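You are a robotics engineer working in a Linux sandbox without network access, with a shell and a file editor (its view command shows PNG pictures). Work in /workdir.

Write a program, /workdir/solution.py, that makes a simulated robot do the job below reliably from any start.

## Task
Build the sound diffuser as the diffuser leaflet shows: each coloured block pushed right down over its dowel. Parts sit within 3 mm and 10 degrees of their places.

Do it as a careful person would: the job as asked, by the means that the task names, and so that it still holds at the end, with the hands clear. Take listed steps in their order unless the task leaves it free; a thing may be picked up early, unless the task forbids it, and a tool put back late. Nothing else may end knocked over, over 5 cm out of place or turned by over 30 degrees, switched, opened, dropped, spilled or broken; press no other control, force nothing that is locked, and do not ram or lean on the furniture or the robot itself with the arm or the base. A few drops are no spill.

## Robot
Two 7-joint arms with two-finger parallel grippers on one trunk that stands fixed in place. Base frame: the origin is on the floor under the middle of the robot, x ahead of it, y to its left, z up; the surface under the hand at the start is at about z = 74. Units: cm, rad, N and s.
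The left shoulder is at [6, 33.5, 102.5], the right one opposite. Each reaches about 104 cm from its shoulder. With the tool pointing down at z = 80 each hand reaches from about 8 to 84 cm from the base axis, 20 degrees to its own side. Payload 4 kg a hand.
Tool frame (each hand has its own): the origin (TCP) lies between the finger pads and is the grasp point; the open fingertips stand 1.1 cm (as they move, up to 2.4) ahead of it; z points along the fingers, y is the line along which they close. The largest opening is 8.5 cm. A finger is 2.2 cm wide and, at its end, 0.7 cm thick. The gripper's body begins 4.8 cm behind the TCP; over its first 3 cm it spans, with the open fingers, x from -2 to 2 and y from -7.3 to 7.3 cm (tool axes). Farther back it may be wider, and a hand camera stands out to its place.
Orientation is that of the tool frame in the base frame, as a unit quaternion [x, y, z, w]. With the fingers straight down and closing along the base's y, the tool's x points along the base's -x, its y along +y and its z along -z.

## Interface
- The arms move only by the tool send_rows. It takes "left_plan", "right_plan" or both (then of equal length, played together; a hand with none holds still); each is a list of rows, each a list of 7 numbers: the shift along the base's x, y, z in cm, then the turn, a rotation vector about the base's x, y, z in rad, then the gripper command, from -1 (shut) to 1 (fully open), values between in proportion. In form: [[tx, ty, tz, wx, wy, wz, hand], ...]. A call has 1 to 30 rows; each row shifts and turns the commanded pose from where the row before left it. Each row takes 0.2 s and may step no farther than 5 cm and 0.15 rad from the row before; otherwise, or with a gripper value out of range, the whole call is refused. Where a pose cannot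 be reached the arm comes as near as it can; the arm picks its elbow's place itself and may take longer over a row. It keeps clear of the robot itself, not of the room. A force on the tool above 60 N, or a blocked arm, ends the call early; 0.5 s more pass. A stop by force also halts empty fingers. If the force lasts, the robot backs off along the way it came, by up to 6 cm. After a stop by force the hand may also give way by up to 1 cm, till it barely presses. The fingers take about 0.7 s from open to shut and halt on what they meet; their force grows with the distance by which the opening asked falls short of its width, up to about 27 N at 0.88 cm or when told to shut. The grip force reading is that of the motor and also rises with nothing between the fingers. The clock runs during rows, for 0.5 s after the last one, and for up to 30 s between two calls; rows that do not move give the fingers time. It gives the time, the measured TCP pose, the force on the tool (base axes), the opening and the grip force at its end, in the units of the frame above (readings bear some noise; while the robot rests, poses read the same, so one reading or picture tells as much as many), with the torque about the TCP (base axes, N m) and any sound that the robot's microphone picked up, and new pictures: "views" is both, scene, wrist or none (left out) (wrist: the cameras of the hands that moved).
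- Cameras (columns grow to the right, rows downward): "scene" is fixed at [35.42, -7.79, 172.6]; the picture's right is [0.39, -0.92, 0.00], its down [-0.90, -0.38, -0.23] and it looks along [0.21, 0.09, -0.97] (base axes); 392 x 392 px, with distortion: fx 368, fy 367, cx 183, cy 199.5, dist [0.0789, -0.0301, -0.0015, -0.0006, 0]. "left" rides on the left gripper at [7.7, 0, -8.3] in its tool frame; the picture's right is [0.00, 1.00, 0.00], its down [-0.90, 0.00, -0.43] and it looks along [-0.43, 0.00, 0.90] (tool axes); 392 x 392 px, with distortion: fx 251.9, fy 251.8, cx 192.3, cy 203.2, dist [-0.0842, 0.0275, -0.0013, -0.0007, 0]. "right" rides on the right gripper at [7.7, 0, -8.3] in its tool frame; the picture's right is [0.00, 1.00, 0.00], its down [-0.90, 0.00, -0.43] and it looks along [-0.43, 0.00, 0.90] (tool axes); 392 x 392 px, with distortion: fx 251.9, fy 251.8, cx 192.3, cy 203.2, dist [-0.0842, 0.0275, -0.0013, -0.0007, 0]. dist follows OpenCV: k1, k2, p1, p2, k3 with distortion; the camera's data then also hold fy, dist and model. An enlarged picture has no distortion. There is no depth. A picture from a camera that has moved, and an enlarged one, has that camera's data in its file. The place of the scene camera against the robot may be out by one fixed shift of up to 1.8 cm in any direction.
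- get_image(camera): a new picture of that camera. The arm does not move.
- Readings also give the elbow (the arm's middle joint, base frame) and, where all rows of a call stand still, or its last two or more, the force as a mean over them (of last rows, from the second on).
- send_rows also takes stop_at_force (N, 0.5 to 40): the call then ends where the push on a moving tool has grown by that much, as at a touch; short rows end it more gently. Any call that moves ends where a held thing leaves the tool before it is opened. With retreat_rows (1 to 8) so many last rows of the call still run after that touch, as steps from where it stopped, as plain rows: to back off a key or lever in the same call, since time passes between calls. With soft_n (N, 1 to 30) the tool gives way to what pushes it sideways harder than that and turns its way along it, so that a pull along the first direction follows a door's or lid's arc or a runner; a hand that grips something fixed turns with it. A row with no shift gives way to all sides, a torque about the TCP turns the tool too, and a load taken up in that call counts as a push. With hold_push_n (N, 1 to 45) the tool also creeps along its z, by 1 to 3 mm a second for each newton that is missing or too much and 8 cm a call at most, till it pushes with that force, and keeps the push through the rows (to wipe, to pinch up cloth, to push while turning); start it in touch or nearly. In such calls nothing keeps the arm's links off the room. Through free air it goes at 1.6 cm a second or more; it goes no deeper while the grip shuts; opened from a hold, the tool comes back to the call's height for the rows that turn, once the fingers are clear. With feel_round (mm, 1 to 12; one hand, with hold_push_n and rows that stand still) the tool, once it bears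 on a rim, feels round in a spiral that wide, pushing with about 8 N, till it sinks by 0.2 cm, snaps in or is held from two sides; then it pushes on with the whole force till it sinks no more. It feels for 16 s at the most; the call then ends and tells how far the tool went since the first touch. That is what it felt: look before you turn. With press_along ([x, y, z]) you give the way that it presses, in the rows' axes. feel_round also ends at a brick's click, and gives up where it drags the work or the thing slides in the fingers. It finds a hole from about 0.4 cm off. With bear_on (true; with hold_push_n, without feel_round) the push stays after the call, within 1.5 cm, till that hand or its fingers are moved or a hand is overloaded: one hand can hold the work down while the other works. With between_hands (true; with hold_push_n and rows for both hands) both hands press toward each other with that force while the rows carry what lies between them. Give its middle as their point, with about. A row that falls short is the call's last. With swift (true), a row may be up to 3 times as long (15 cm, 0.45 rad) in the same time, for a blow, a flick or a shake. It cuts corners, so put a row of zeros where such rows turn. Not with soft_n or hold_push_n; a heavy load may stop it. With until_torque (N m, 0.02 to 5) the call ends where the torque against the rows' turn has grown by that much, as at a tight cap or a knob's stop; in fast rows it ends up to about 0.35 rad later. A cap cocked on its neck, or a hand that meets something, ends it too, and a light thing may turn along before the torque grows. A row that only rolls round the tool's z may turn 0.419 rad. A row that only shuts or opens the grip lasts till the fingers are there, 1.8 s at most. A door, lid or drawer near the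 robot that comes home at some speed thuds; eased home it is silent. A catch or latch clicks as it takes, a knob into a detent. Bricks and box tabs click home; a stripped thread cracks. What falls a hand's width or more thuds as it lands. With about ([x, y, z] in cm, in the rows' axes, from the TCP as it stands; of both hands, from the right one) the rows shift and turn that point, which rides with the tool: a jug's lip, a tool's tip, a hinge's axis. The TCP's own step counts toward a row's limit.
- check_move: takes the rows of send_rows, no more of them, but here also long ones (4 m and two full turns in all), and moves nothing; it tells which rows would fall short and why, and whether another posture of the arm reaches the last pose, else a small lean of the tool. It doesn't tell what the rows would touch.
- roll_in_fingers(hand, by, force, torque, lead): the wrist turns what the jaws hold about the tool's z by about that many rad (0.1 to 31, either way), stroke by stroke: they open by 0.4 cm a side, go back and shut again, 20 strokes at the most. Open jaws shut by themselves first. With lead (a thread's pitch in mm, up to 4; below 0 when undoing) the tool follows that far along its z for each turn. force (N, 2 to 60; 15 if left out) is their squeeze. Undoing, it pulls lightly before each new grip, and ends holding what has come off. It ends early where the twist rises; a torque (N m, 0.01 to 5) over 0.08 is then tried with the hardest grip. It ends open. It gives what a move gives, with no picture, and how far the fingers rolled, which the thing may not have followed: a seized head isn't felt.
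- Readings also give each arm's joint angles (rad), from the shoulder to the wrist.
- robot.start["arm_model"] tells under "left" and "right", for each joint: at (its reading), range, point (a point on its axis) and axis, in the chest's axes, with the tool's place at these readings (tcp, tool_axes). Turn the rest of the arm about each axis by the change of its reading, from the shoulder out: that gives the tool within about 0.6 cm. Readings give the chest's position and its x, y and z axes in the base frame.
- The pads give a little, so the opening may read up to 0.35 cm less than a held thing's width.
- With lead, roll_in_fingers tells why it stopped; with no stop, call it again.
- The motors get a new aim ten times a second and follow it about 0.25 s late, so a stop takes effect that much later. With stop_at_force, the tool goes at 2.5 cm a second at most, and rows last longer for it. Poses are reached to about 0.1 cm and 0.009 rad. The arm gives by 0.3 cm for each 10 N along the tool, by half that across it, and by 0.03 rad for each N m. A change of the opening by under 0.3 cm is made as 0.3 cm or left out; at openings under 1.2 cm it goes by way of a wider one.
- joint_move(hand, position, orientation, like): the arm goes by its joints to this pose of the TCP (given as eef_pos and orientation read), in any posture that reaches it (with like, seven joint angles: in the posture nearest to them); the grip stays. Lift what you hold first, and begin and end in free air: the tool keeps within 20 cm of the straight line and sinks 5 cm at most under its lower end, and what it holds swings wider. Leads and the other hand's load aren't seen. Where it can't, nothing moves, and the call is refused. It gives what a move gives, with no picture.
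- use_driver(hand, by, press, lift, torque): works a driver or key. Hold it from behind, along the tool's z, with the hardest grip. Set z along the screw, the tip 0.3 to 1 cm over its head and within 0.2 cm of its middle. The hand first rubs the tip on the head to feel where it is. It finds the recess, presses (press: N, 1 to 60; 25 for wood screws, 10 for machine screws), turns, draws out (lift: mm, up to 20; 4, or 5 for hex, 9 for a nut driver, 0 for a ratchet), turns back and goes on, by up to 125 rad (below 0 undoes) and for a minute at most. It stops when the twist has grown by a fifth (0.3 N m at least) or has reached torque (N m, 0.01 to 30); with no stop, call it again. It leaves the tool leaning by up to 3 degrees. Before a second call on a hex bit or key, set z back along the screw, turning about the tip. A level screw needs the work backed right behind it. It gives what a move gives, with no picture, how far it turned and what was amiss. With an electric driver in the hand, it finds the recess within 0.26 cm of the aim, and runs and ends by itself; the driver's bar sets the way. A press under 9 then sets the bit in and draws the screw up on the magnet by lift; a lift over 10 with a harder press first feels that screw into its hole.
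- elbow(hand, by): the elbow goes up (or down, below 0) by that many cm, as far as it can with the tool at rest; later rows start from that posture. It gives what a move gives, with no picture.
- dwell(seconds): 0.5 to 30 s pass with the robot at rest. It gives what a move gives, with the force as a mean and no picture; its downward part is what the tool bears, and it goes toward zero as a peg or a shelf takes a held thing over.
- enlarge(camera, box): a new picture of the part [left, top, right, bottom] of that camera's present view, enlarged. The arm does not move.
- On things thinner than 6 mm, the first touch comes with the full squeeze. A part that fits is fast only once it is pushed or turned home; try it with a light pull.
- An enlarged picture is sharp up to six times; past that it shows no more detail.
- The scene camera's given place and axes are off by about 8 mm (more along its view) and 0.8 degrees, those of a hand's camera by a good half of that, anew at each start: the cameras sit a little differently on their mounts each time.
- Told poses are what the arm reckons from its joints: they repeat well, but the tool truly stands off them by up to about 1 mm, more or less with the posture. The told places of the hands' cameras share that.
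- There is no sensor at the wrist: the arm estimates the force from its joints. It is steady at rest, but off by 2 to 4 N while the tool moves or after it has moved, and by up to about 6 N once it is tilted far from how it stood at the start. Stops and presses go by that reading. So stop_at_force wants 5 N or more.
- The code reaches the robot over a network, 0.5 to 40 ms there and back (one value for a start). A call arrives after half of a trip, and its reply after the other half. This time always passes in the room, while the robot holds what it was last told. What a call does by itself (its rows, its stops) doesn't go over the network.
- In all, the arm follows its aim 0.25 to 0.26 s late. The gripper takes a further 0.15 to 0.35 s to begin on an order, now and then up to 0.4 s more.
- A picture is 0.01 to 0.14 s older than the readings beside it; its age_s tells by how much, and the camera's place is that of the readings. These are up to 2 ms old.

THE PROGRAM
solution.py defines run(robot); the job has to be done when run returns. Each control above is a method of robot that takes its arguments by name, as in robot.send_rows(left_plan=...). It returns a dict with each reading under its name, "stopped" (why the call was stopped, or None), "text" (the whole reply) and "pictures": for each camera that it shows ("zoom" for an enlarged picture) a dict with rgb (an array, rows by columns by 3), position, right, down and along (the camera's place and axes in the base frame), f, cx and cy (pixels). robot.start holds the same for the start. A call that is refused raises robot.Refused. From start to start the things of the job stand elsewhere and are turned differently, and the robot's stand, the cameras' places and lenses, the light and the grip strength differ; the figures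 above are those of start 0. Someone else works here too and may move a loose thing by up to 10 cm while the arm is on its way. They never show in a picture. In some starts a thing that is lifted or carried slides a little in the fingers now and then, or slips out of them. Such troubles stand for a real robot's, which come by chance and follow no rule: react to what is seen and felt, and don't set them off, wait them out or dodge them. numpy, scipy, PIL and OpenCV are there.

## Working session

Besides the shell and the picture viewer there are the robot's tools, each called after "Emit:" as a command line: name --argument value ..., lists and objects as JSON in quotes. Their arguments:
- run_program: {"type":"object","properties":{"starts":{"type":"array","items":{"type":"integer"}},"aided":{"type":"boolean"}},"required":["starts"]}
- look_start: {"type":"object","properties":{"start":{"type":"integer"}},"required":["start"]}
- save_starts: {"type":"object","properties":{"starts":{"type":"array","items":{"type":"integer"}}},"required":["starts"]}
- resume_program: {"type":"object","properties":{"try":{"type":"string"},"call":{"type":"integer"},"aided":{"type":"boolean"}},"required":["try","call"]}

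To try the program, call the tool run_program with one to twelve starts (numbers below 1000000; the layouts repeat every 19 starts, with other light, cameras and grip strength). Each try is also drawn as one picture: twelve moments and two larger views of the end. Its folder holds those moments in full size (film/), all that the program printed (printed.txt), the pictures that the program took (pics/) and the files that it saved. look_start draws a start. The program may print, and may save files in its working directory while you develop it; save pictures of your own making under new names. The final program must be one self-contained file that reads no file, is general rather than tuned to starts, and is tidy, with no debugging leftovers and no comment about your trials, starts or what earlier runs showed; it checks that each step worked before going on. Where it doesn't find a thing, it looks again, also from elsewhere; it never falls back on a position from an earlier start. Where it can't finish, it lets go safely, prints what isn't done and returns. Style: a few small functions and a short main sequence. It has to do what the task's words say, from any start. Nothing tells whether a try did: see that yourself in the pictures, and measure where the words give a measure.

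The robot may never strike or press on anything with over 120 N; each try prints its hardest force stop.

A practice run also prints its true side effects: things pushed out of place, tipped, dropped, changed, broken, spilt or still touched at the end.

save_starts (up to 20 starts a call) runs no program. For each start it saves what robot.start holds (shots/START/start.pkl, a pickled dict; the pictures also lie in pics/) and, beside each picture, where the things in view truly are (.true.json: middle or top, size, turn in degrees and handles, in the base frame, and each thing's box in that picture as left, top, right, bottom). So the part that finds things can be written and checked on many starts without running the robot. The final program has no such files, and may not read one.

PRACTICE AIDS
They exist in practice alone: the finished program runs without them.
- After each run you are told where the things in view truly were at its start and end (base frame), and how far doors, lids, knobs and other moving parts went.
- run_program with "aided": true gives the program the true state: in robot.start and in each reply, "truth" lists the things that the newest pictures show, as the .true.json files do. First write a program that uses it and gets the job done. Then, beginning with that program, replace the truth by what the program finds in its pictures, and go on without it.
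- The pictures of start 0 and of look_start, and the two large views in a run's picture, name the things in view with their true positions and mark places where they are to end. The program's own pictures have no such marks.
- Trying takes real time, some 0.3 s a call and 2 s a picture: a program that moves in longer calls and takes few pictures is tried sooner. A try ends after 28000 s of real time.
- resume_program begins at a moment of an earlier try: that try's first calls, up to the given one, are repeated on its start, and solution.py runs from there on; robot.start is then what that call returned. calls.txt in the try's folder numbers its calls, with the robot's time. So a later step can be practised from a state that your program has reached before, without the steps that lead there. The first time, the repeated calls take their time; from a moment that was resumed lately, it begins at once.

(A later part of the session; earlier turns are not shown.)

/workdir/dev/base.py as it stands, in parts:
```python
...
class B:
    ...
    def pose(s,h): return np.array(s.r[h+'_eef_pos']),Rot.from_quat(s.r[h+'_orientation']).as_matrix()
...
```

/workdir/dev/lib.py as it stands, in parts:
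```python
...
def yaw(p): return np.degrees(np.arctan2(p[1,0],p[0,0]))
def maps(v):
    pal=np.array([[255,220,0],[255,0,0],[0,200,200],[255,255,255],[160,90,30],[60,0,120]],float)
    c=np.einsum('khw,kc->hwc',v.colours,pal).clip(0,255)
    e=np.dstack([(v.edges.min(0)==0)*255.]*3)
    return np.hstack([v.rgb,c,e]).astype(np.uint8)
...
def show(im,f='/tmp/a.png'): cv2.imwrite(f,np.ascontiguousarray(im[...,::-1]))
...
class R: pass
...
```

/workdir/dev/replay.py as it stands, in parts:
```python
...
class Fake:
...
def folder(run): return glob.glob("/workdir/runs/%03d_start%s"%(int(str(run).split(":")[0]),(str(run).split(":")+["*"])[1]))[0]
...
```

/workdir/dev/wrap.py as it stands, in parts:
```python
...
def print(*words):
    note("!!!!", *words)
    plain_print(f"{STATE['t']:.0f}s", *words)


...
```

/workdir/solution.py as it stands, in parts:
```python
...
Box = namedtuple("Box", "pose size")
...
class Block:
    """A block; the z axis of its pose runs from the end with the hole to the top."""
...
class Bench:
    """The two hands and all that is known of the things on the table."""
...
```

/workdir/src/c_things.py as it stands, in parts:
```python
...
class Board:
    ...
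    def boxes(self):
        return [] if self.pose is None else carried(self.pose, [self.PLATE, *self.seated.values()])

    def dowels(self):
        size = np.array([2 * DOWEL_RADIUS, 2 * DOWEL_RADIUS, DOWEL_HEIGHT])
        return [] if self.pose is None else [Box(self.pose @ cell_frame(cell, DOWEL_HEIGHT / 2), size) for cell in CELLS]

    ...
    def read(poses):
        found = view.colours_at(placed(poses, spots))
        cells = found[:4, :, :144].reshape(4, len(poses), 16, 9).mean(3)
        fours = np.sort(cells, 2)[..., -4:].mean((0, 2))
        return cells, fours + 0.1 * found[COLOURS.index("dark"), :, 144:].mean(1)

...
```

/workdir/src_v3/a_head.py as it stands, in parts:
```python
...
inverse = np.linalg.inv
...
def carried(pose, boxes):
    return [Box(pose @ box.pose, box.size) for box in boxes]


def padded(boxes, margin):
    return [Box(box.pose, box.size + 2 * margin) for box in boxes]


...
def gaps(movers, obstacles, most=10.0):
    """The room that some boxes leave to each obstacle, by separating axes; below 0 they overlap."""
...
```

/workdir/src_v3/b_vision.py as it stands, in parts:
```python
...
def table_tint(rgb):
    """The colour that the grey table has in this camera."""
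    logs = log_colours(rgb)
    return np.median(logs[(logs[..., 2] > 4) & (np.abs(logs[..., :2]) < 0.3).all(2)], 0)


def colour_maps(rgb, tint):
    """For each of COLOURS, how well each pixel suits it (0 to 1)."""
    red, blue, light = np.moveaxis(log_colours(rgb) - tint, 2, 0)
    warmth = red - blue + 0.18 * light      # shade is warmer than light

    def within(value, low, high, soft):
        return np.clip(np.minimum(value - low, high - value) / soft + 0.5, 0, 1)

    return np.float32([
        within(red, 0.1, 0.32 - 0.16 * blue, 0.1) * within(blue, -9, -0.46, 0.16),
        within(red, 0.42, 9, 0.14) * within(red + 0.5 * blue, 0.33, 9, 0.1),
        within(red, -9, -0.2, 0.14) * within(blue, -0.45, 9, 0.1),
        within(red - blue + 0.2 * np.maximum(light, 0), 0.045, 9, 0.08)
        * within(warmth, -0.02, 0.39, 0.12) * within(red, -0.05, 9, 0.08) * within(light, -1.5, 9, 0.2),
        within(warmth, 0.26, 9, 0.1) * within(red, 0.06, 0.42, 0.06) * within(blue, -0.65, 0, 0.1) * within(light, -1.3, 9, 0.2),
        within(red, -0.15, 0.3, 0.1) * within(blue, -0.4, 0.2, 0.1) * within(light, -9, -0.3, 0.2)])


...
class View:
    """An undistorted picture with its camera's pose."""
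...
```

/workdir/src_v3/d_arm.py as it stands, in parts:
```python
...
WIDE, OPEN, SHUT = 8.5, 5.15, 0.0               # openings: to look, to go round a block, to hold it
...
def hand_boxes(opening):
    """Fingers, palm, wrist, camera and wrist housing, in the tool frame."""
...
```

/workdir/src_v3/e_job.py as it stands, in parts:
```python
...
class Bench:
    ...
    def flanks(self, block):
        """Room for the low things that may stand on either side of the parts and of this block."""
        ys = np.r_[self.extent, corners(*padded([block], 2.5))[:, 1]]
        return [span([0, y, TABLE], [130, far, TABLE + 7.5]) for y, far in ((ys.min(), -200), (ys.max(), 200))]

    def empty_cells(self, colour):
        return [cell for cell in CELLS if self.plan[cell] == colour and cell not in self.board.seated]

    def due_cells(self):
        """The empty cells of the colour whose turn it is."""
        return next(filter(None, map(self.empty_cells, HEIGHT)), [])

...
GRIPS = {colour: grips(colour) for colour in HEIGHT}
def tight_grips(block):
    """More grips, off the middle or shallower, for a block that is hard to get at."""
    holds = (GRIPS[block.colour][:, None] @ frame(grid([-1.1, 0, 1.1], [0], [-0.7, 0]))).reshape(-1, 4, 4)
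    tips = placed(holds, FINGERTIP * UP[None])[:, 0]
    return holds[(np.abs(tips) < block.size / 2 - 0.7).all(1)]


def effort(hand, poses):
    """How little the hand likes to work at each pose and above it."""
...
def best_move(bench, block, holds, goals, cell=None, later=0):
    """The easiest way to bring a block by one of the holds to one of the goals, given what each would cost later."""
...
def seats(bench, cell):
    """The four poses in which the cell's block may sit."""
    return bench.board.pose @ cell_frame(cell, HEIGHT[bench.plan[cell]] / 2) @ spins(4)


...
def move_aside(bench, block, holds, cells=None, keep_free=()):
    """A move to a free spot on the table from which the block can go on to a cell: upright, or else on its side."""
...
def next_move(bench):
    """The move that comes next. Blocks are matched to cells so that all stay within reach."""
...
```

```bash
cd /workdir && cat dev/replay.py dev/t11.py; python - <<'E'
exec(open('/workdir/dev/lib.py').read())
L=pickle.load(open('runs/017_start36/log.pkl','rb'))
ims=[]
tint={s:table_tint(L[0][2]['pictures'][s]['rgb']) for s in ('left','right')}
print(tint)
for i in range(368,380):
    for s,p in (L[i][2].get('pictures') or {}).items():
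        v=View(p,tint[s]); ims.append(maps(v)); print(i,s)
show(np.vstack(ims))
E
```

```text
"""snapshots(run): replays a try with its own code and keeps the state at every hand look."""
import pickle,glob,copy,sys,os,numpy as np
class Fake:
    class Refused(Exception): pass
    def __init__(s,log): s.log,s.i,s.start=log,0,log[0][2]
    def __getattr__(s,name):
        def call(**a):
            s.i+=1
            if s.i>=len(s.log) or s.log[s.i][0]!=name: raise SystemExit(f'desync at {s.i} {name}')
            return s.log[s.i][2]
        return call
def folder(run): return glob.glob("/workdir/runs/%03d_start%s"%(int(str(run).split(":")[0]),(str(run).split(":")+["*"])[1]))[0]
def snapshots(run):
    d=folder(run)
    if os.path.exists(d+'/snaps.pkl'): return pickle.load(open(d+'/snaps.pkl','rb'))
    log=pickle.load(open(d+'/log.pkl','rb')); g={'__name__':'old'}; exec(open(d+'/solution.py').read(),g)
    g['STATE']['file']='/tmp/notes.txt'; g['CHAOS']=0; f=Fake(log); out=[]; B=[]
    init=g['Bench'].__init__
    def i2(s,r): init(s,r); B.append(s)
    g['Bench'].__init__=i2
    look=g['Hand'].look
    def l2(h,*a,**k):
        v=look(h,*a,**k); b=B[0]; r=log[f.i][2]
        out.append(dict(n=f.i,run=run,caller=sys._getframe(1).f_code.co_name,side=h.side,pose=h.pose.copy(),mount=h.mount.copy(),tint=h.tint,opening=h.opening,
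            load=h.load and (h.load.colour,h.load.pose.copy()),board=copy.copy(b.board.pose),seated={c:(k.colour,k.pose.copy()) for c,k in b.board.seated.items()},
            loose=[(k.colour,k.pose.copy()) for k in b.loose],stand=[tuple(x) for x in b.stand],plan=dict(b.plan),pic=r['pictures'][h.side],truth=r.get('truth')))
        return v
    g['Hand'].look=l2
    try: g['run'](f)
    except SystemExit as e: print(e)
    pickle.dump(out,open(d+'/snaps.pkl','wb')); return out
exec(open('/workdir/dev/lib.py').read())
S=snapshots(sys.argv[1]); n0=int(sys.argv[2])
sn=[s for s in S if s['n']>=n0 and s['caller']=='views_of']
ims=[]
for s in sn[:6]:
    b,h,v=restore(s); im=big(v,2)
    for k in b.loose: draw(im,v,FINE[k.colour],k.pose)
    ims.append(im[100:600,140:640]); print(s['n'],end=' ')
show(tile(ims,3))
{'left': array([ 0.078, -0.137,  5.115], dtype=float32), 'right': array([ 0.054, -0.115,  4.851], dtype=float32)}
370 left
373 left
376 left
379 left
```

View /tmp/a.png

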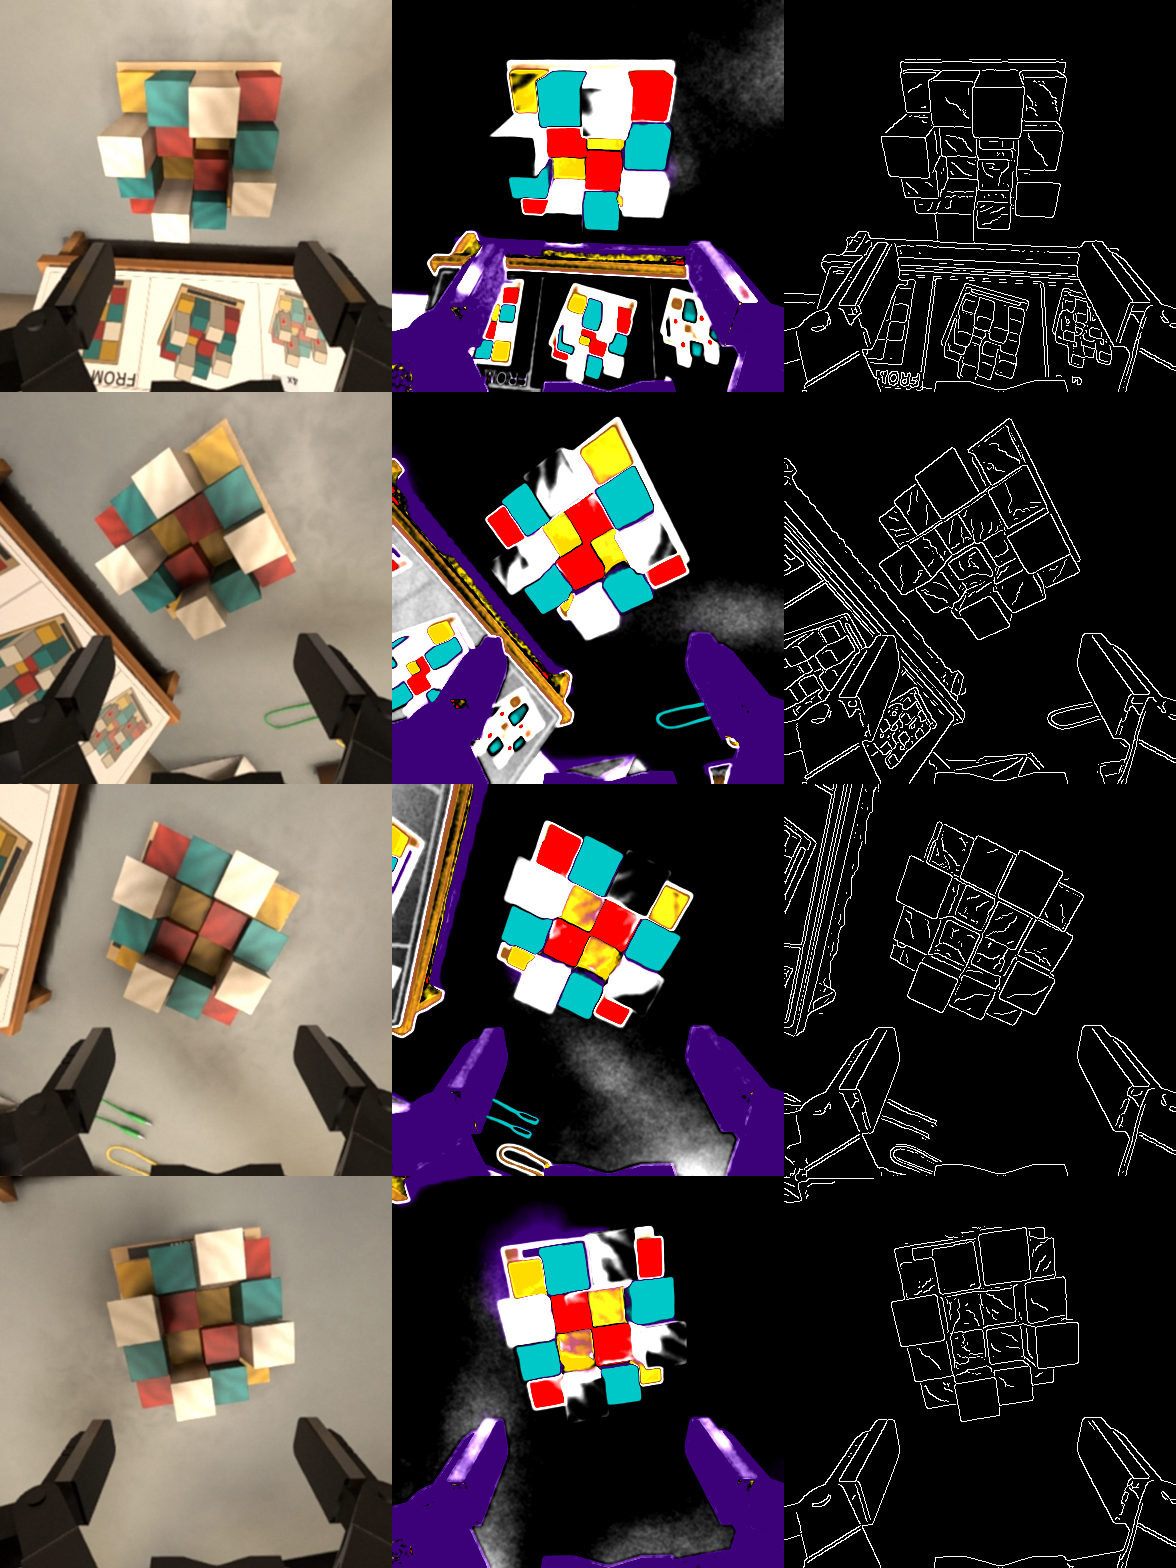

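```bash
cd /workdir && python - <<'E'
import re
p='src/b_vision.py'; s=open(p).read()
s=s.replace("""    warmth = red - blue + 0.18 * light      # shade is warmer than light
""","""    red = np.where(rgb[..., 0] > 248, np.maximum(red, 0.15), red)       # overexposed red reads too low
    warmth = red - blue + 0.18 * light                                  # shade is warmer than light
""")
open(p,'w').write(s)
E
python - <<'E'
exec(open('/workdir/dev/lib.py').read())
L=pickle.load(open('runs/017_start36/log.pkl','rb'))
ims=[]
tint={s:table_tint(L[0][2]['pictures'][s]['rgb']) for s in ('left','right')}
for i in range(368,380):
    for s,p in (L[i][2].get('pictures') or {}).items():
        v=View(p,tint[s]); ims.append(maps(v)[:,392:784])
show(np.hstack(ims))
E
grep -v "recheck\|cell\|board\|load\|lowered\|calibrate" runs/017_start22/notes.txt | awk '$2>200 && $2<650' | grep -v "found.*lean 0 " | cut -c1-190
```

```text
 127  213.2 MOVE right teal None 2.1 10
 130  215.8 hole teal 1 0.025 0.84
 142  239.3 MOVE right yellow (0, 3) 1.5 10
 145  241.6 hole yellow 1 0.036 0.9
 151  251.4    STOP CHAOS: the held thing left the tool
 151  251.4 !!!! the yellow block slipped out of the fingers
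 165  270.6 found yellow lean 90 s0.81 v0.88 at [ 64.5  -21.95  76.  ] -20.9 | y [-0.   -0.15  0.  ] tilt90
 177  285.0 MOVE right red None 1.7 0
 180  292.8 hole red 1 0.065 0.92
 192  316.4 MOVE right red None 1.3 0
 195  320.1 hole red 1 0.034 0.92
 210  345.6 end yellow s0.92 v0.85 at [ 64.44 -21.99  76.  ] -56.3 | y [-0.06 -0.19 -0.  ] tilt90
 213  348.8 end yellow s0.92 v0.78 at [ 64.46 -21.97  76.  ] -63.2 | y [-0.04 -0.17  0.  ] tilt90
 216  351.9 end yellow s0.90 v0.79 at [ 64.46 -21.95  75.99] -80.5 | y [-0.04 -0.15 -0.01] tilt90
 219  355.4 end yellow s0.91 v0.86 at [ 64.45 -22.01  76.  ] -114.2 | y [-0.05 -0.21  0.  ] tilt90
 223  365.6 end yellow s0.93 v0.85 at [ 64.44 -21.86  75.91] -71.6 | y [-0.06 -0.06 -0.09] tilt90
 226  369.2 end yellow s0.91 v0.90 at [ 64.44 -21.82  75.93] -63.7 | y [-0.06 -0.02 -0.07] tilt90
 229  372.3 end yellow s0.91 v0.91 at [ 64.4  -21.8   75.94] -66.3 | y [-0.1  -0.   -0.06] tilt90
 232  375.4 end yellow s0.87 v0.84 at [ 64.41 -21.84  75.94] -86.2 | y [-0.09 -0.04 -0.06] tilt90
 236  383.9 end yellow s0.88 v1.00 at [ 64.42 -21.91  75.98] 17.6 | y [-0.08 -0.11 -0.02] tilt90
 239  387.1 end yellow s0.91 v1.00 at [ 64.45 -21.93  75.99] 7.1 | y [-0.05 -0.13 -0.01] tilt90
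 242  390.2 end yellow s0.88 v0.96 at [ 64.46 -21.9   76.01] -14.4 | y [-0.04 -0.1   0.01] tilt90
 245  393.8 end yellow s0.85 v0.98 at [ 64.45 -21.92  76.  ] 124.7 | y [-0.05 -0.12 -0.  ] tilt90
 245  393.8 hole yellow 1 1.46 0.63
 245  393.8 MOVE right teal None 2.9 0
 246  393.8    CHECK right hand would fall short: row 1, 2, 3 (row 1: joint 4, 6 at its end (1 is at the shoulder); short by 1.1 cm and 0.279 rad; another posture of the arm reaches the last
 246  393.8 MOVE right teal None 3.0 10
 247  393.8    CHECK right hand would fall short: row 1, 2, 3, 4 (row 1: joint 6 at its end (1 is at the shoulder); short by 1.4 cm and 0.367 rad; another posture of the arm reaches the last
 247  393.8 MOVE right teal None 4.1 10
 250  399.3 hole teal 1 0.048 0.94
 263  426.2 MOVE right white None 10.0 30
 266  431.9 hole white 1 0.024 0.99
 272  442.8    STOP CHAOS: the held thing left the tool
 272  442.8 !!!! the white block slipped out of the fingers
 286  464.6 found yellow lean 90 s0.80 v0.88 at [ 64.51 -21.94  76.  ] 7.6 | y [ 0.01 -0.14 -0.  ] tilt90
 286  464.6 found white lean 90 s0.86 v1.00 at [ 67.7  -28.96  76.  ] 128.5 | w [ 0.   -0.16  0.  ] tilt90
 301  488.7 end white s0.85 v1.00 at [ 67.69 -28.91  76.03] 35.3 | w [-0.01 -0.11  0.03] tilt90
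 301  488.7 hole white -1 0.021 0.49
 301  488.7 MOVE right white None 12.5 45
 329  538.1 DRAG right [[81.9, -29.4, 86.4], [79.0, -26.6, 86.4], [79.0, -26.6, 86.4]] 30
 330  542.2 !!!! the right hand did not get where it should: None
 341  559.0 found yellow lean 90 s0.80 v0.88 at [ 64.5  -21.94  76.  ] -23.2 | y [ 0.   -0.14 -0.  ] tilt90
 365  589.2 DRAG right [[81.9, -29.4, 86.4], [77.9, -29.3, 86.4], [77.9, -29.3, 86.4]] 30
 366  592.9 !!!! the right hand did not get where it should: None
 377  607.3 found yellow lean 90 s0.80 v0.88 at [ 64.5  -21.94  76.  ] -26.6 | y [-0.   -0.14 -0.  ] tilt90
 401  637.5 DRAG right [[81.9, -29.4, 86.4], [79.1, -26.5, 86.4], [79.1, -26.5, 86.4]] 30
 402  641.4 !!!! the right hand did not get where it should: None
```

View /tmp/a.png

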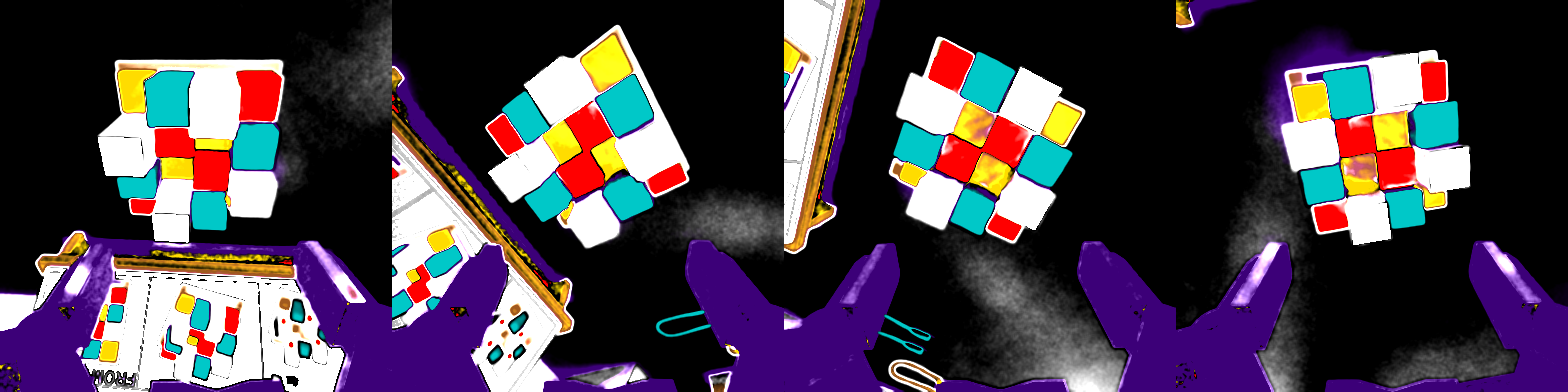

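View /workdir/runs/017_start22/film.png

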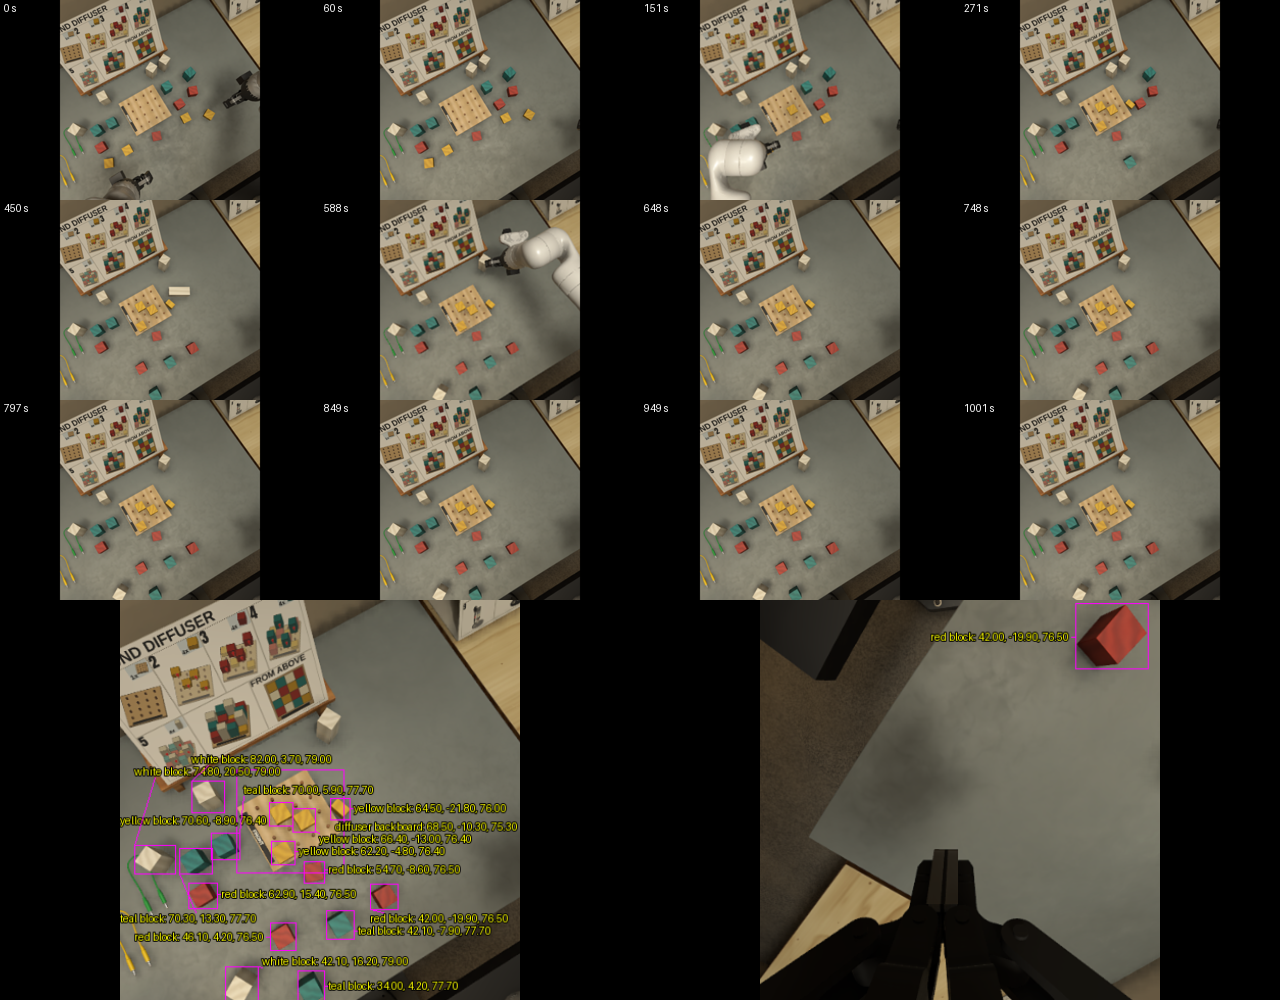

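```bash
cd /workdir && cat >> dev/replay.py <<'E'
def benches(run):
    """The bench before each next_move of a try."""
    d=folder(run)
    if os.path.exists(d+'/benches.pkl'): return pickle.load(open(d+'/benches.pkl','rb'))
    log=pickle.load(open(d+'/log.pkl','rb')); g={'__name__':'old'}; exec(open(d+'/solution.py').read(),g)
    g['STATE']['file']='/tmp/notes_%s.txt'%os.getpid(); g['CHAOS']=0; f=Fake(log); out=[]; nm=g['next_move']
    def n2(b):
        out.append(dict(n=f.i,board=b.board.pose.copy(),seated={c:(k.colour,k.pose.copy()) for c,k in b.board.seated.items()},loose=[(k.colour,k.pose.copy(),k.surveyed,k.looked_over) for k in b.loose],
            stand=[tuple(x) for x in b.stand],plan=dict(b.plan),extent=list(b.extent),bad=list(b.bad_grasps),aims=[h.aim for h in b.hands],start={k:v for k,v in log[0][2].items()}if not out else None))
        pickle.dump(out,open(d+'/benches.pkl','wb'))
        if len(sys.argv)>2 and sys.argv[0].endswith('mk.py') and f.i>int(sys.argv[2]): raise SystemExit
        return nm(b)
    g['next_move']=n2
    try: g['run'](f)
    except SystemExit as e: print(e)
    return out
E
cat >> dev/lib.py <<'E'
from replay import benches
def bench_at(run,n):
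    B=benches(run); s=[x for x in B if x['n']<=n][-1]; r=R(); r.start=B[0]['start']; b=Bench(r)
    b.board.pose=s['board']; b.board.seated={c:Block(*k) for c,k in s['seated'].items()}; b.stand=[Box(*x) for x in s['stand']]; b.plan=s['plan']; b.extent=s['extent']; b.bad_grasps=s['bad']
    for c,p,sv,lo in s['loose']: k=Block(c,p); k.surveyed,k.looked_over=sv,lo; b.loose.append(k)
    for h,a in zip(b.hands,s['aims']): h.aim=a; h.can_reach=lambda g:True
    return b
def desc(k): return f"{k.colour}{k.pose[:3,3].round(1)} ax{k.pose[:3,2].round(1)}"
def mdesc(m): return f"{m.cost:.1f} {m.hand and m.hand.side} {desc(m.block)} -> {m.cell or (m.goal is not None and (m.goal[:3,3].round(),m.goal[2,2].round(1)))} blockers {[desc(k) for k in m.blockers]}"
E
cat > dev/mk.py <<'E'
exec(open('/workdir/dev/lib.py').read())
print([x['n'] for x in benches(sys.argv[1])])
E
(python dev/mk.py 17:22 340 & python dev/mk.py 17:23 380; wait) 2>&1 | tail; grep -v "recheck\|cell\|board\|load\|lowered\|calibrate" runs/017_start23/notes.txt | awk '$2>150 && $2<660' | grep -v "found.*lean 0 " | cut -c1-150
```

```text
[44, 60, 94, 110, 127, 142, 177, 192, 207, 245, 246, 247, 263, 298, 301, 317, 329, 353]
76s the fingers missed the yellow block
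162s the yellow block slipped out of the fingers
226s the yellow block slipped out of the fingers
307s no hand can get at the yellow block
468s the white block slipped out of the fingers
599s no hand can get at the yellow block
659s no hand can get at the yellow block

[44, 77, 97, 132, 168, 184, 188, 211, 215, 243, 244, 251, 267, 316, 333, 337, 360, 373, 396]
 106  161.5    STOP CHAOS: the held thing left the tool
 106  161.5 !!!! the yellow block slipped out of the fingers
 120  183.3 found white lean 90 s0.51 v0.59 at [85.82 50.18 76.  ] 173.0 | w [10.82 26.88 -3.  ] tilt0
 120  183.3 found white lean 90 s0.50 v0.59 at [85.81 49.95 76.  ] -120.3 | w [10.81 26.65 -3.  ] tilt0
 132  198.4 found yellow lean 27 s0.80 v0.96 at [69.68 -2.02 77.09] -2.3 | y [ 0.08  0.18 -0.11] tilt28
 132  198.4 MOVE left yellow (3, 0) 2.5 0
 136  212.3 hole yellow 1 0.011 0.95
 142  225.5    STOP CHAOS: the held thing left the tool
 142  225.5 !!!! the yellow block slipped out of the fingers
 156  248.3 found white lean 90 s0.51 v0.59 at [85.81 50.03 76.  ] -171.9 | w [10.81 26.73 -3.  ] tilt0
 168  265.0 found yellow lean 28 s0.81 v0.89 at [69.66 -2.3  77.18] -91.1 | y [ 0.06 -0.1  -0.02] tilt28
 168  265.0 MOVE left yellow (3, 0) 0.9 0
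 171  279.5 hole yellow 1 0.034 0.94
 188  306.8 end yellow s0.90 v1.00 at [69.65 -1.92 77.17] -91.7 | y [ 0.05  0.28 -0.03] tilt28
 188  306.8 hole yellow 1 0.051 0.93
 188  306.8 !!!! no hand can get at the yellow block
 199  323.4 found white lean 90 s0.50 v0.59 at [85.81 50.05 76.  ] -173.0 | w [10.81 26.75 -3.  ] tilt0
 199  323.4 found white lean 90 s0.48 v0.68 at [85.78 48.55 76.  ] 132.4 | w [10.78 25.25 -3.  ] tilt0
 211  338.1 found yellow lean 27 s0.80 v0.89 at [69.59 -2.28 77.17] -91.1 | y [-0.01 -0.08 -0.03] tilt28
 215  353.6 end yellow s0.90 v0.94 at [69.64 -1.93 77.14] -91.7 | y [ 0.04  0.27 -0.06] tilt28
 215  353.6 hole yellow 1 0.067 0.93
 215  353.6 DRAG right [[69.0, -2.3, 81.3], [73.0, -2.5, 81.3], [73.0, -2.5, 81.3]] 15
 231  380.0 found white lean 90 s0.50 v0.59 at [85.82 50.02 76.  ] -167.6 | w [10.82 26.72 -3.  ] tilt0
 231  380.0 found white lean 90 s0.49 v0.60 at [85.8  49.93 76.  ] -78.6 | w [10.8  26.63 -3.  ] tilt0
 243  397.3 found yellow lean 25 s0.79 v1.00 at [69.7  -1.96 77.11] -90.6 | y [ 0.    0.24 -0.09] tilt26
 243  397.3 MOVE right yellow (0, 3) 7.8 20
 244  397.3    CHECK right hand would fall short: row 2, 3 (row 2: joint 4 at its end (1 is at the shoulder); short by 2.3 cm and 0.279 rad; another p
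 244  397.3 MOVE left yellow (0, 3) 10.0 20
 248  412.7 hole yellow 1 1.618 0.88
 251  415.8 end yellow s0.88 v1.00 at [58.19 20.01 75.26] 34.9 | y [-0.01 -0.09  0.06] tilt180
 251  415.8 hole yellow 1 1.113 0.96
 251  415.8 MOVE right yellow None 22.4 135
 267  451.6 MOVE left white None 4.4 20
 271  457.8 hole white 1 0.046 0.76
 277  468.2    STOP CHAOS: the held thing left the tool
 277  468.2 !!!! the white block slipped out of the fingers
 291  491.7 found yellow lean 90 s0.87 v1.00 at [42.01 -7.83 76.  ] -148.0 | y [ 0.01  0.47 -0.  ] tilt90
 291  491.7 found white lean 90 s0.51 v0.59 at [85.81 50.02 76.  ] -174.5 | w [10.81 26.72 -3.  ] tilt0
 303  507.9 found yellow lean 26 s0.79 v0.68 at [69.69 -2.35 77.12] -89.0 | y [-0.01 -0.15 -0.08] tilt26
 316  553.8 MOVE left white None 2.3 10
 320  569.7 hole white 1 0.025 0.83
 337  599.3 end yellow s0.92 v1.00 at [69.71 -1.98 77.16] -90.7 | y [ 0.01  0.22 -0.04] tilt26
 337  599.3 hole yellow 1 0.059 0.93
 337  599.3 !!!! no hand can get at the yellow block
 348  615.6 found yellow lean 90 s0.88 v1.00 at [42.   -7.83 76.  ] -151.9 | y [ 0.    0.47 -0.  ] tilt90
 348  615.6 found white lean 90 s0.51 v0.59 at [85.81 50.09 76.  ] -174.2 | w [10.81 26.79 -3.  ] tilt0
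 348  615.6 found white lean 90 s0.50 v0.61 at [85.81 49.83 76.  ] 149.6 | w [10.81 26.53 -3.  ] tilt0
 360  630.3 found yellow lean 26 s0.78 v0.68 at [69.68 -2.36 77.09] -89.1 | y [-0.02 -0.16 -0.11] tilt26
 373  658.8 !!!! no hand can get at the yellow block
```

View /workdir/runs/017_start23/film.png

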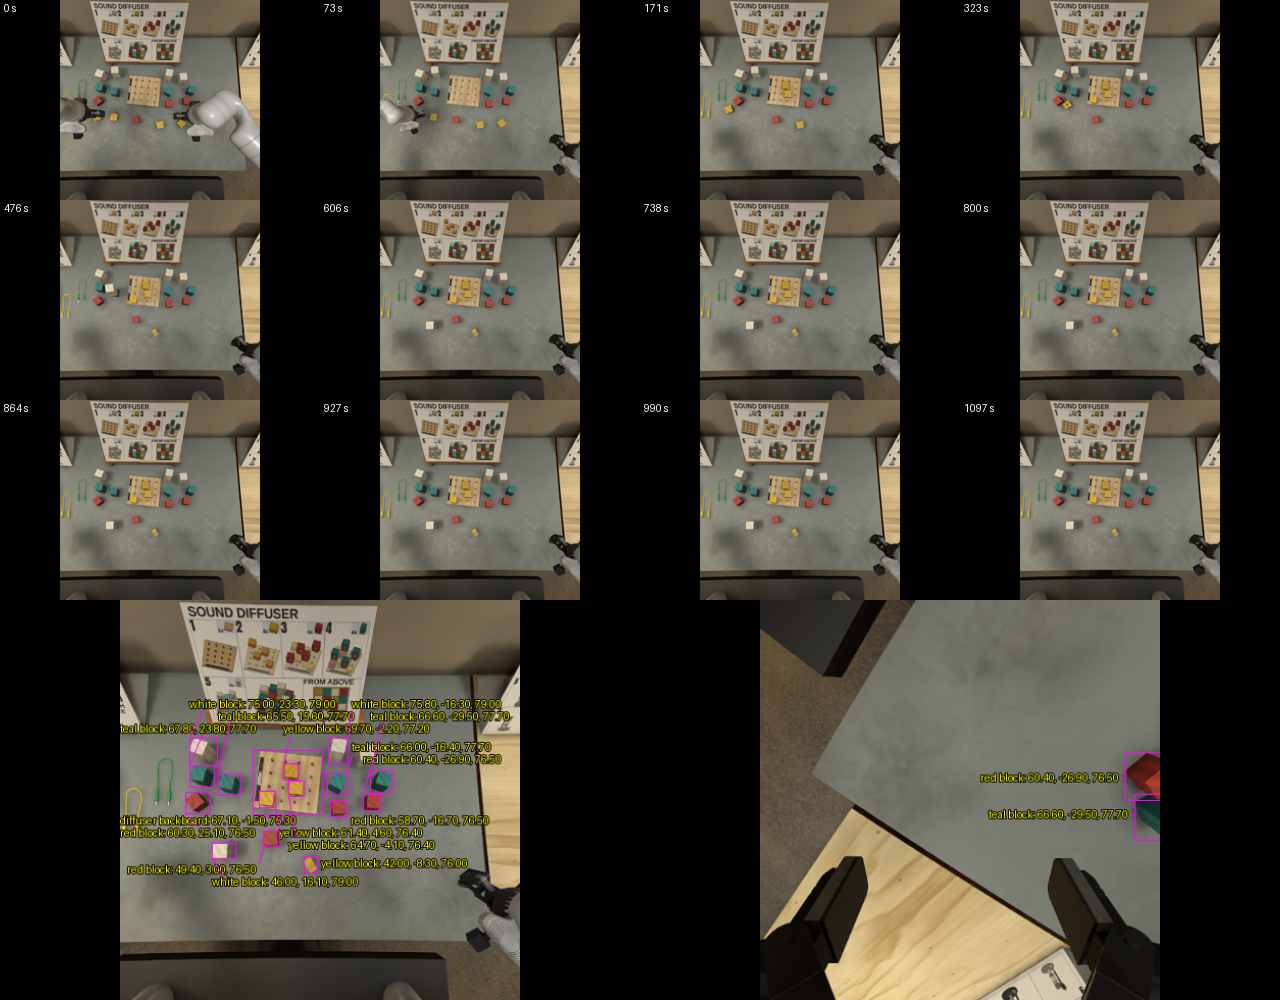

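```bash
cd /workdir && cat > dev/t14.py <<'E'
exec(open('/workdir/dev/lib.py').read())
b=bench_at('17:22',329)
for k in b.loose: print(desc(k))
y=[k for k in b.loose if k.colour=='yellow'][0]; cell=b.due_cells()[0]
m=best_move(b,y,GRIPS['yellow'],seats(b,cell),cell); print(mdesc(m))
m=move_aside(b,y,GRIPS['yellow'],[cell]); print(mdesc(m), m.hand and (m.block.pose@m.hold)[:3].round(2))
for k in m.blockers: print('  ',mdesc(move_aside(b,k,GRIPS[k.colour])))
print(mdesc(next_move(b)))
print('----')
b=bench_at('17:23',337)
y=[k for k in b.loose if k.colour=='yellow' and k.pose[0,3]>60][0]; print(desc(y), (inverse(b.board.pose)@y.pose)[:3].round(2), list(b.board.seated))
for holds in (GRIPS['yellow'],tight_grips(y)):
    picks=y.pose@holds; ef=np.min([effort(h,picks) for h in b.hands],0); ok=np.flatnonzero(np.isfinite(ef)); body=hand_boxes(OPEN)
    rows=[(ef[g],gaps(carried(picks[g],body),b.board.boxes()).min(),gaps(carried(picks[g],body),b.board.dowels()).min(),gaps(carried(picks[g],body),padded(b.stand,.5)).min(),gaps(carried(picks[g],body),[y]).min()) for g in ok]
    rows=np.array(rows); o=np.argsort(-rows[:,1:].min(1))[:8]; print(len(ok)); print(np.c_[rows[o],picks[ok[o],:3,1],picks[ok[o],:3,2]].round(2))
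E
python dev/t14.py
```

```text
yellow[ 64.5 -21.9  76. ] ax[-0.3  1.  -0. ]
red[62.9 15.4 76.5] ax[-0. -0.  1.]
red[ 41.9 -20.   76.5] ax[-0.  0.  1.]
red[54.6 -8.7 76.5] ax[ 0. -0.  1.]
red[46.   4.1 76.5] ax[-0.  0.  1.]
teal[70.   5.9 77.7] ax[-0. -0.  1.]
teal[42.  -7.9 77.8] ax[-0. -0.  1.]
teal[70.3 13.3 77.7] ax[-0. -0.  1.]
teal[33.9  4.1 77.8] ax[-0. -0.  1.]
white[74.8 20.5 79. ] ax[-0. -0.  1.]
white[ 83.  -29.4  79. ] ax[-0.  0.  1.]
white[82.   3.7 79. ] ax[ 0. -0.  1.]
white[42. 16. 79.] ax[0. 0. 1.]
22.9 right yellow[ 64.5 -21.9  76. ] ax[-0.3  1.  -0. ] -> (0, 3) blockers ['white[ 83.  -29.4  79. ] ax[-0.  0.  1.]']
14.1 right yellow[ 64.5 -21.9  76. ] ax[-0.3  1.  -0. ] -> (array([ 50., -16.,  75.]), np.float64(1.0)) blockers [] [[ -0.27   0.96   0.12  64.11]
 [  0.87   0.29  -0.4  -20.74]
 [ -0.42  -0.    -0.91  77.9 ]]
200.0 None white[ 83.  -29.4  79. ] ax[-0.  0.  1.] -> False blockers []
----
yellow[69.7 -2.1 77.1] ax[-0.  -0.4  0.9] [[-0.09 -0.99 -0.05 -2.71]
 [ 0.89 -0.1   0.44  0.46]
 [-0.44 -0.    0.9   1.92]] [(2, 2), (3, 0)]
18
[[10.18 -0.06 -0.09  4.68  0.57 -1.    0.01  0.   -0.01 -0.9  -0.44]
 [10.18 -0.06 -0.09  4.68  0.57 -1.    0.01  0.   -0.01 -0.9  -0.44]
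 [ 7.27 -0.1   0.31  4.69  0.57 -1.    0.01  0.   -0.01 -0.81 -0.59]
 [ 3.96 -0.2   0.4   4.73  0.57 -1.    0.01  0.   -0.01 -0.63 -0.78]
 [ 2.7  -0.29  0.4   4.75  0.57 -1.    0.01  0.   -0.01 -0.48 -0.87]
 [ 2.58 -0.4   0.36  4.77  0.57 -1.    0.01  0.   -0.   -0.33 -0.95]
 [ 6.86 -0.   -0.56  4.07  0.57 -0.01 -0.9  -0.44  0.17  0.43 -0.89]
 [ 4.06 -0.   -0.56  7.58  0.57  0.01  0.9   0.44  0.17  0.43 -0.89]]
61
[[ 4.36  0.62  0.46  4.93  0.57  0.01  0.9   0.44  0.    0.44 -0.9 ]
 [ 6.68  0.62  0.46  1.93  0.57 -0.01 -0.9  -0.44  0.    0.44 -0.9 ]
 [ 7.27  0.6   0.43  4.69  0.57 -1.    0.01  0.   -0.01 -0.81 -0.59]
 [ 4.08  0.78  0.42  6.64  0.57  0.01  0.9   0.44  0.17  0.43 -0.89]
 [ 6.81  0.78  0.42  4.39  0.57 -0.01 -0.9  -0.44  0.17  0.43 -0.89]
 [ 2.6   0.41  0.4   4.74  0.57 -1.    0.01  0.   -0.01 -0.48 -0.87]
 [ 2.35  0.3   0.67  4.75  0.57 -1.    0.01  0.   -0.   -0.33 -0.95]
 [ 6.4   0.49  0.25  9.32  0.57  0.01  0.9   0.44  0.5   0.38 -0.78]]
```

```bash
cd /workdir && cat > dev/t14.py <<'E'
exec(open('/workdir/dev/lib.py').read())
def why(b,y,holds):
    picks=y.pose@holds; ef=np.min([effort(h,picks) for h in b.hands],0); ok=np.flatnonzero(np.isfinite(ef)); body=hand_boxes(OPEN)
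    rows=[(ef[g],gaps(carried(picks[g],body),b.board.boxes()).min(),gaps(carried(picks[g],body),b.board.dowels()).min(),gaps(carried(picks[g],body),padded(b.stand,.5)).min(),gaps(carried(picks[g],body),b.flanks(y)).min(),gaps(carried(picks[g],body),[y]).min()) for g in ok]
    rows=np.array(rows); o=np.argsort(-rows[:,1:].min(1))[:8]; print(len(ok)); print(np.c_[rows[o],picks[ok[o],:3,1],picks[ok[o],:3,2]].round(2))
b=bench_at('17:22',329)
y=[k for k in b.loose if k.pose[1,3]<-25][0]; print(desc(y),yaw(y.pose)); why(b,y,GRIPS['white']); print([x.pose[:3,3] for x in b.stand],yaw(b.stand[1].pose), b.bad_grasps)
for cell in b.empty_cells('white'): print(mdesc(best_move(b,y,GRIPS['white'],seats(b,cell),cell)))
print('----')
b=bench_at('17:23',337)
y=[k for k in b.loose if k.colour=='yellow' and k.pose[0,3]>60][0]
m=move_aside(b,y,tight_grips(y)); print(mdesc(m))
for k in m.blockers: print('  ',mdesc(move_aside(b,k,GRIPS[k.colour])))
print(mdesc(next_move(b)))
E
python dev/t14.py
```

```text
white[ 83.  -29.4  79. ] ax[-0.  0.  1.] 26.24769269292562
3
[[ 3.66  9.61 10.   -0.01 10.    0.57  0.44 -0.9   0.    0.45  0.22 -0.87]
 [ 3.48  9.74 10.   -0.08 10.    0.57  0.44 -0.9   0.    0.31  0.15 -0.94]
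 [12.84  2.34  1.27 -0.85 10.    0.57  0.9   0.44 -0.    0.4  -0.81 -0.42]]
[array([ 95.578, -10.979,  96.692]), array([ 96.185, -11.017,  79.395])] -90.0015818547128 [array([[-1.   , -0.002,  0.   , 55.928],
       [-0.002,  1.   ,  0.   ,  5.907],
       [-0.   ,  0.   , -1.   , 76.796],
       [ 0.   ,  0.   ,  0.   ,  1.   ]]), array([[ -0.983,   0.066,   0.173,  54.879],
       [  0.065,   0.998,  -0.011, -25.028],
       [ -0.174,   0.   ,  -0.985,  76.95 ],
       [  0.   ,   0.   ,   0.   ,   1.   ]]), array([[  0.767,   0.465,   0.442,  81.865],
       [  0.403,  -0.885,   0.232, -22.619],
       [  0.499,  -0.   ,  -0.866,  84.575],
       [  0.   ,   0.   ,   0.   ,   1.   ]])]
200.0 None white[ 83.  -29.4  79. ] ax[-0.  0.  1.] -> (0, 2) blockers []
200.0 None white[ 83.  -29.4  79. ] ax[-0.  0.  1.] -> (1, 0) blockers []
200.0 None white[ 83.  -29.4  79. ] ax[-0.  0.  1.] -> (2, 3) blockers []
200.0 None white[ 83.  -29.4  79. ] ax[-0.  0.  1.] -> (3, 1) blockers []
----
6.2 right yellow[69.7 -2.1 77.1] ax[-0.  -0.4  0.9] -> (array([38.,  0., 75.]), np.float64(1.0)) blockers []
200.0 None yellow[69.7 -2.1 77.1] ax[-0.  -0.4  0.9] -> False blockers []
```

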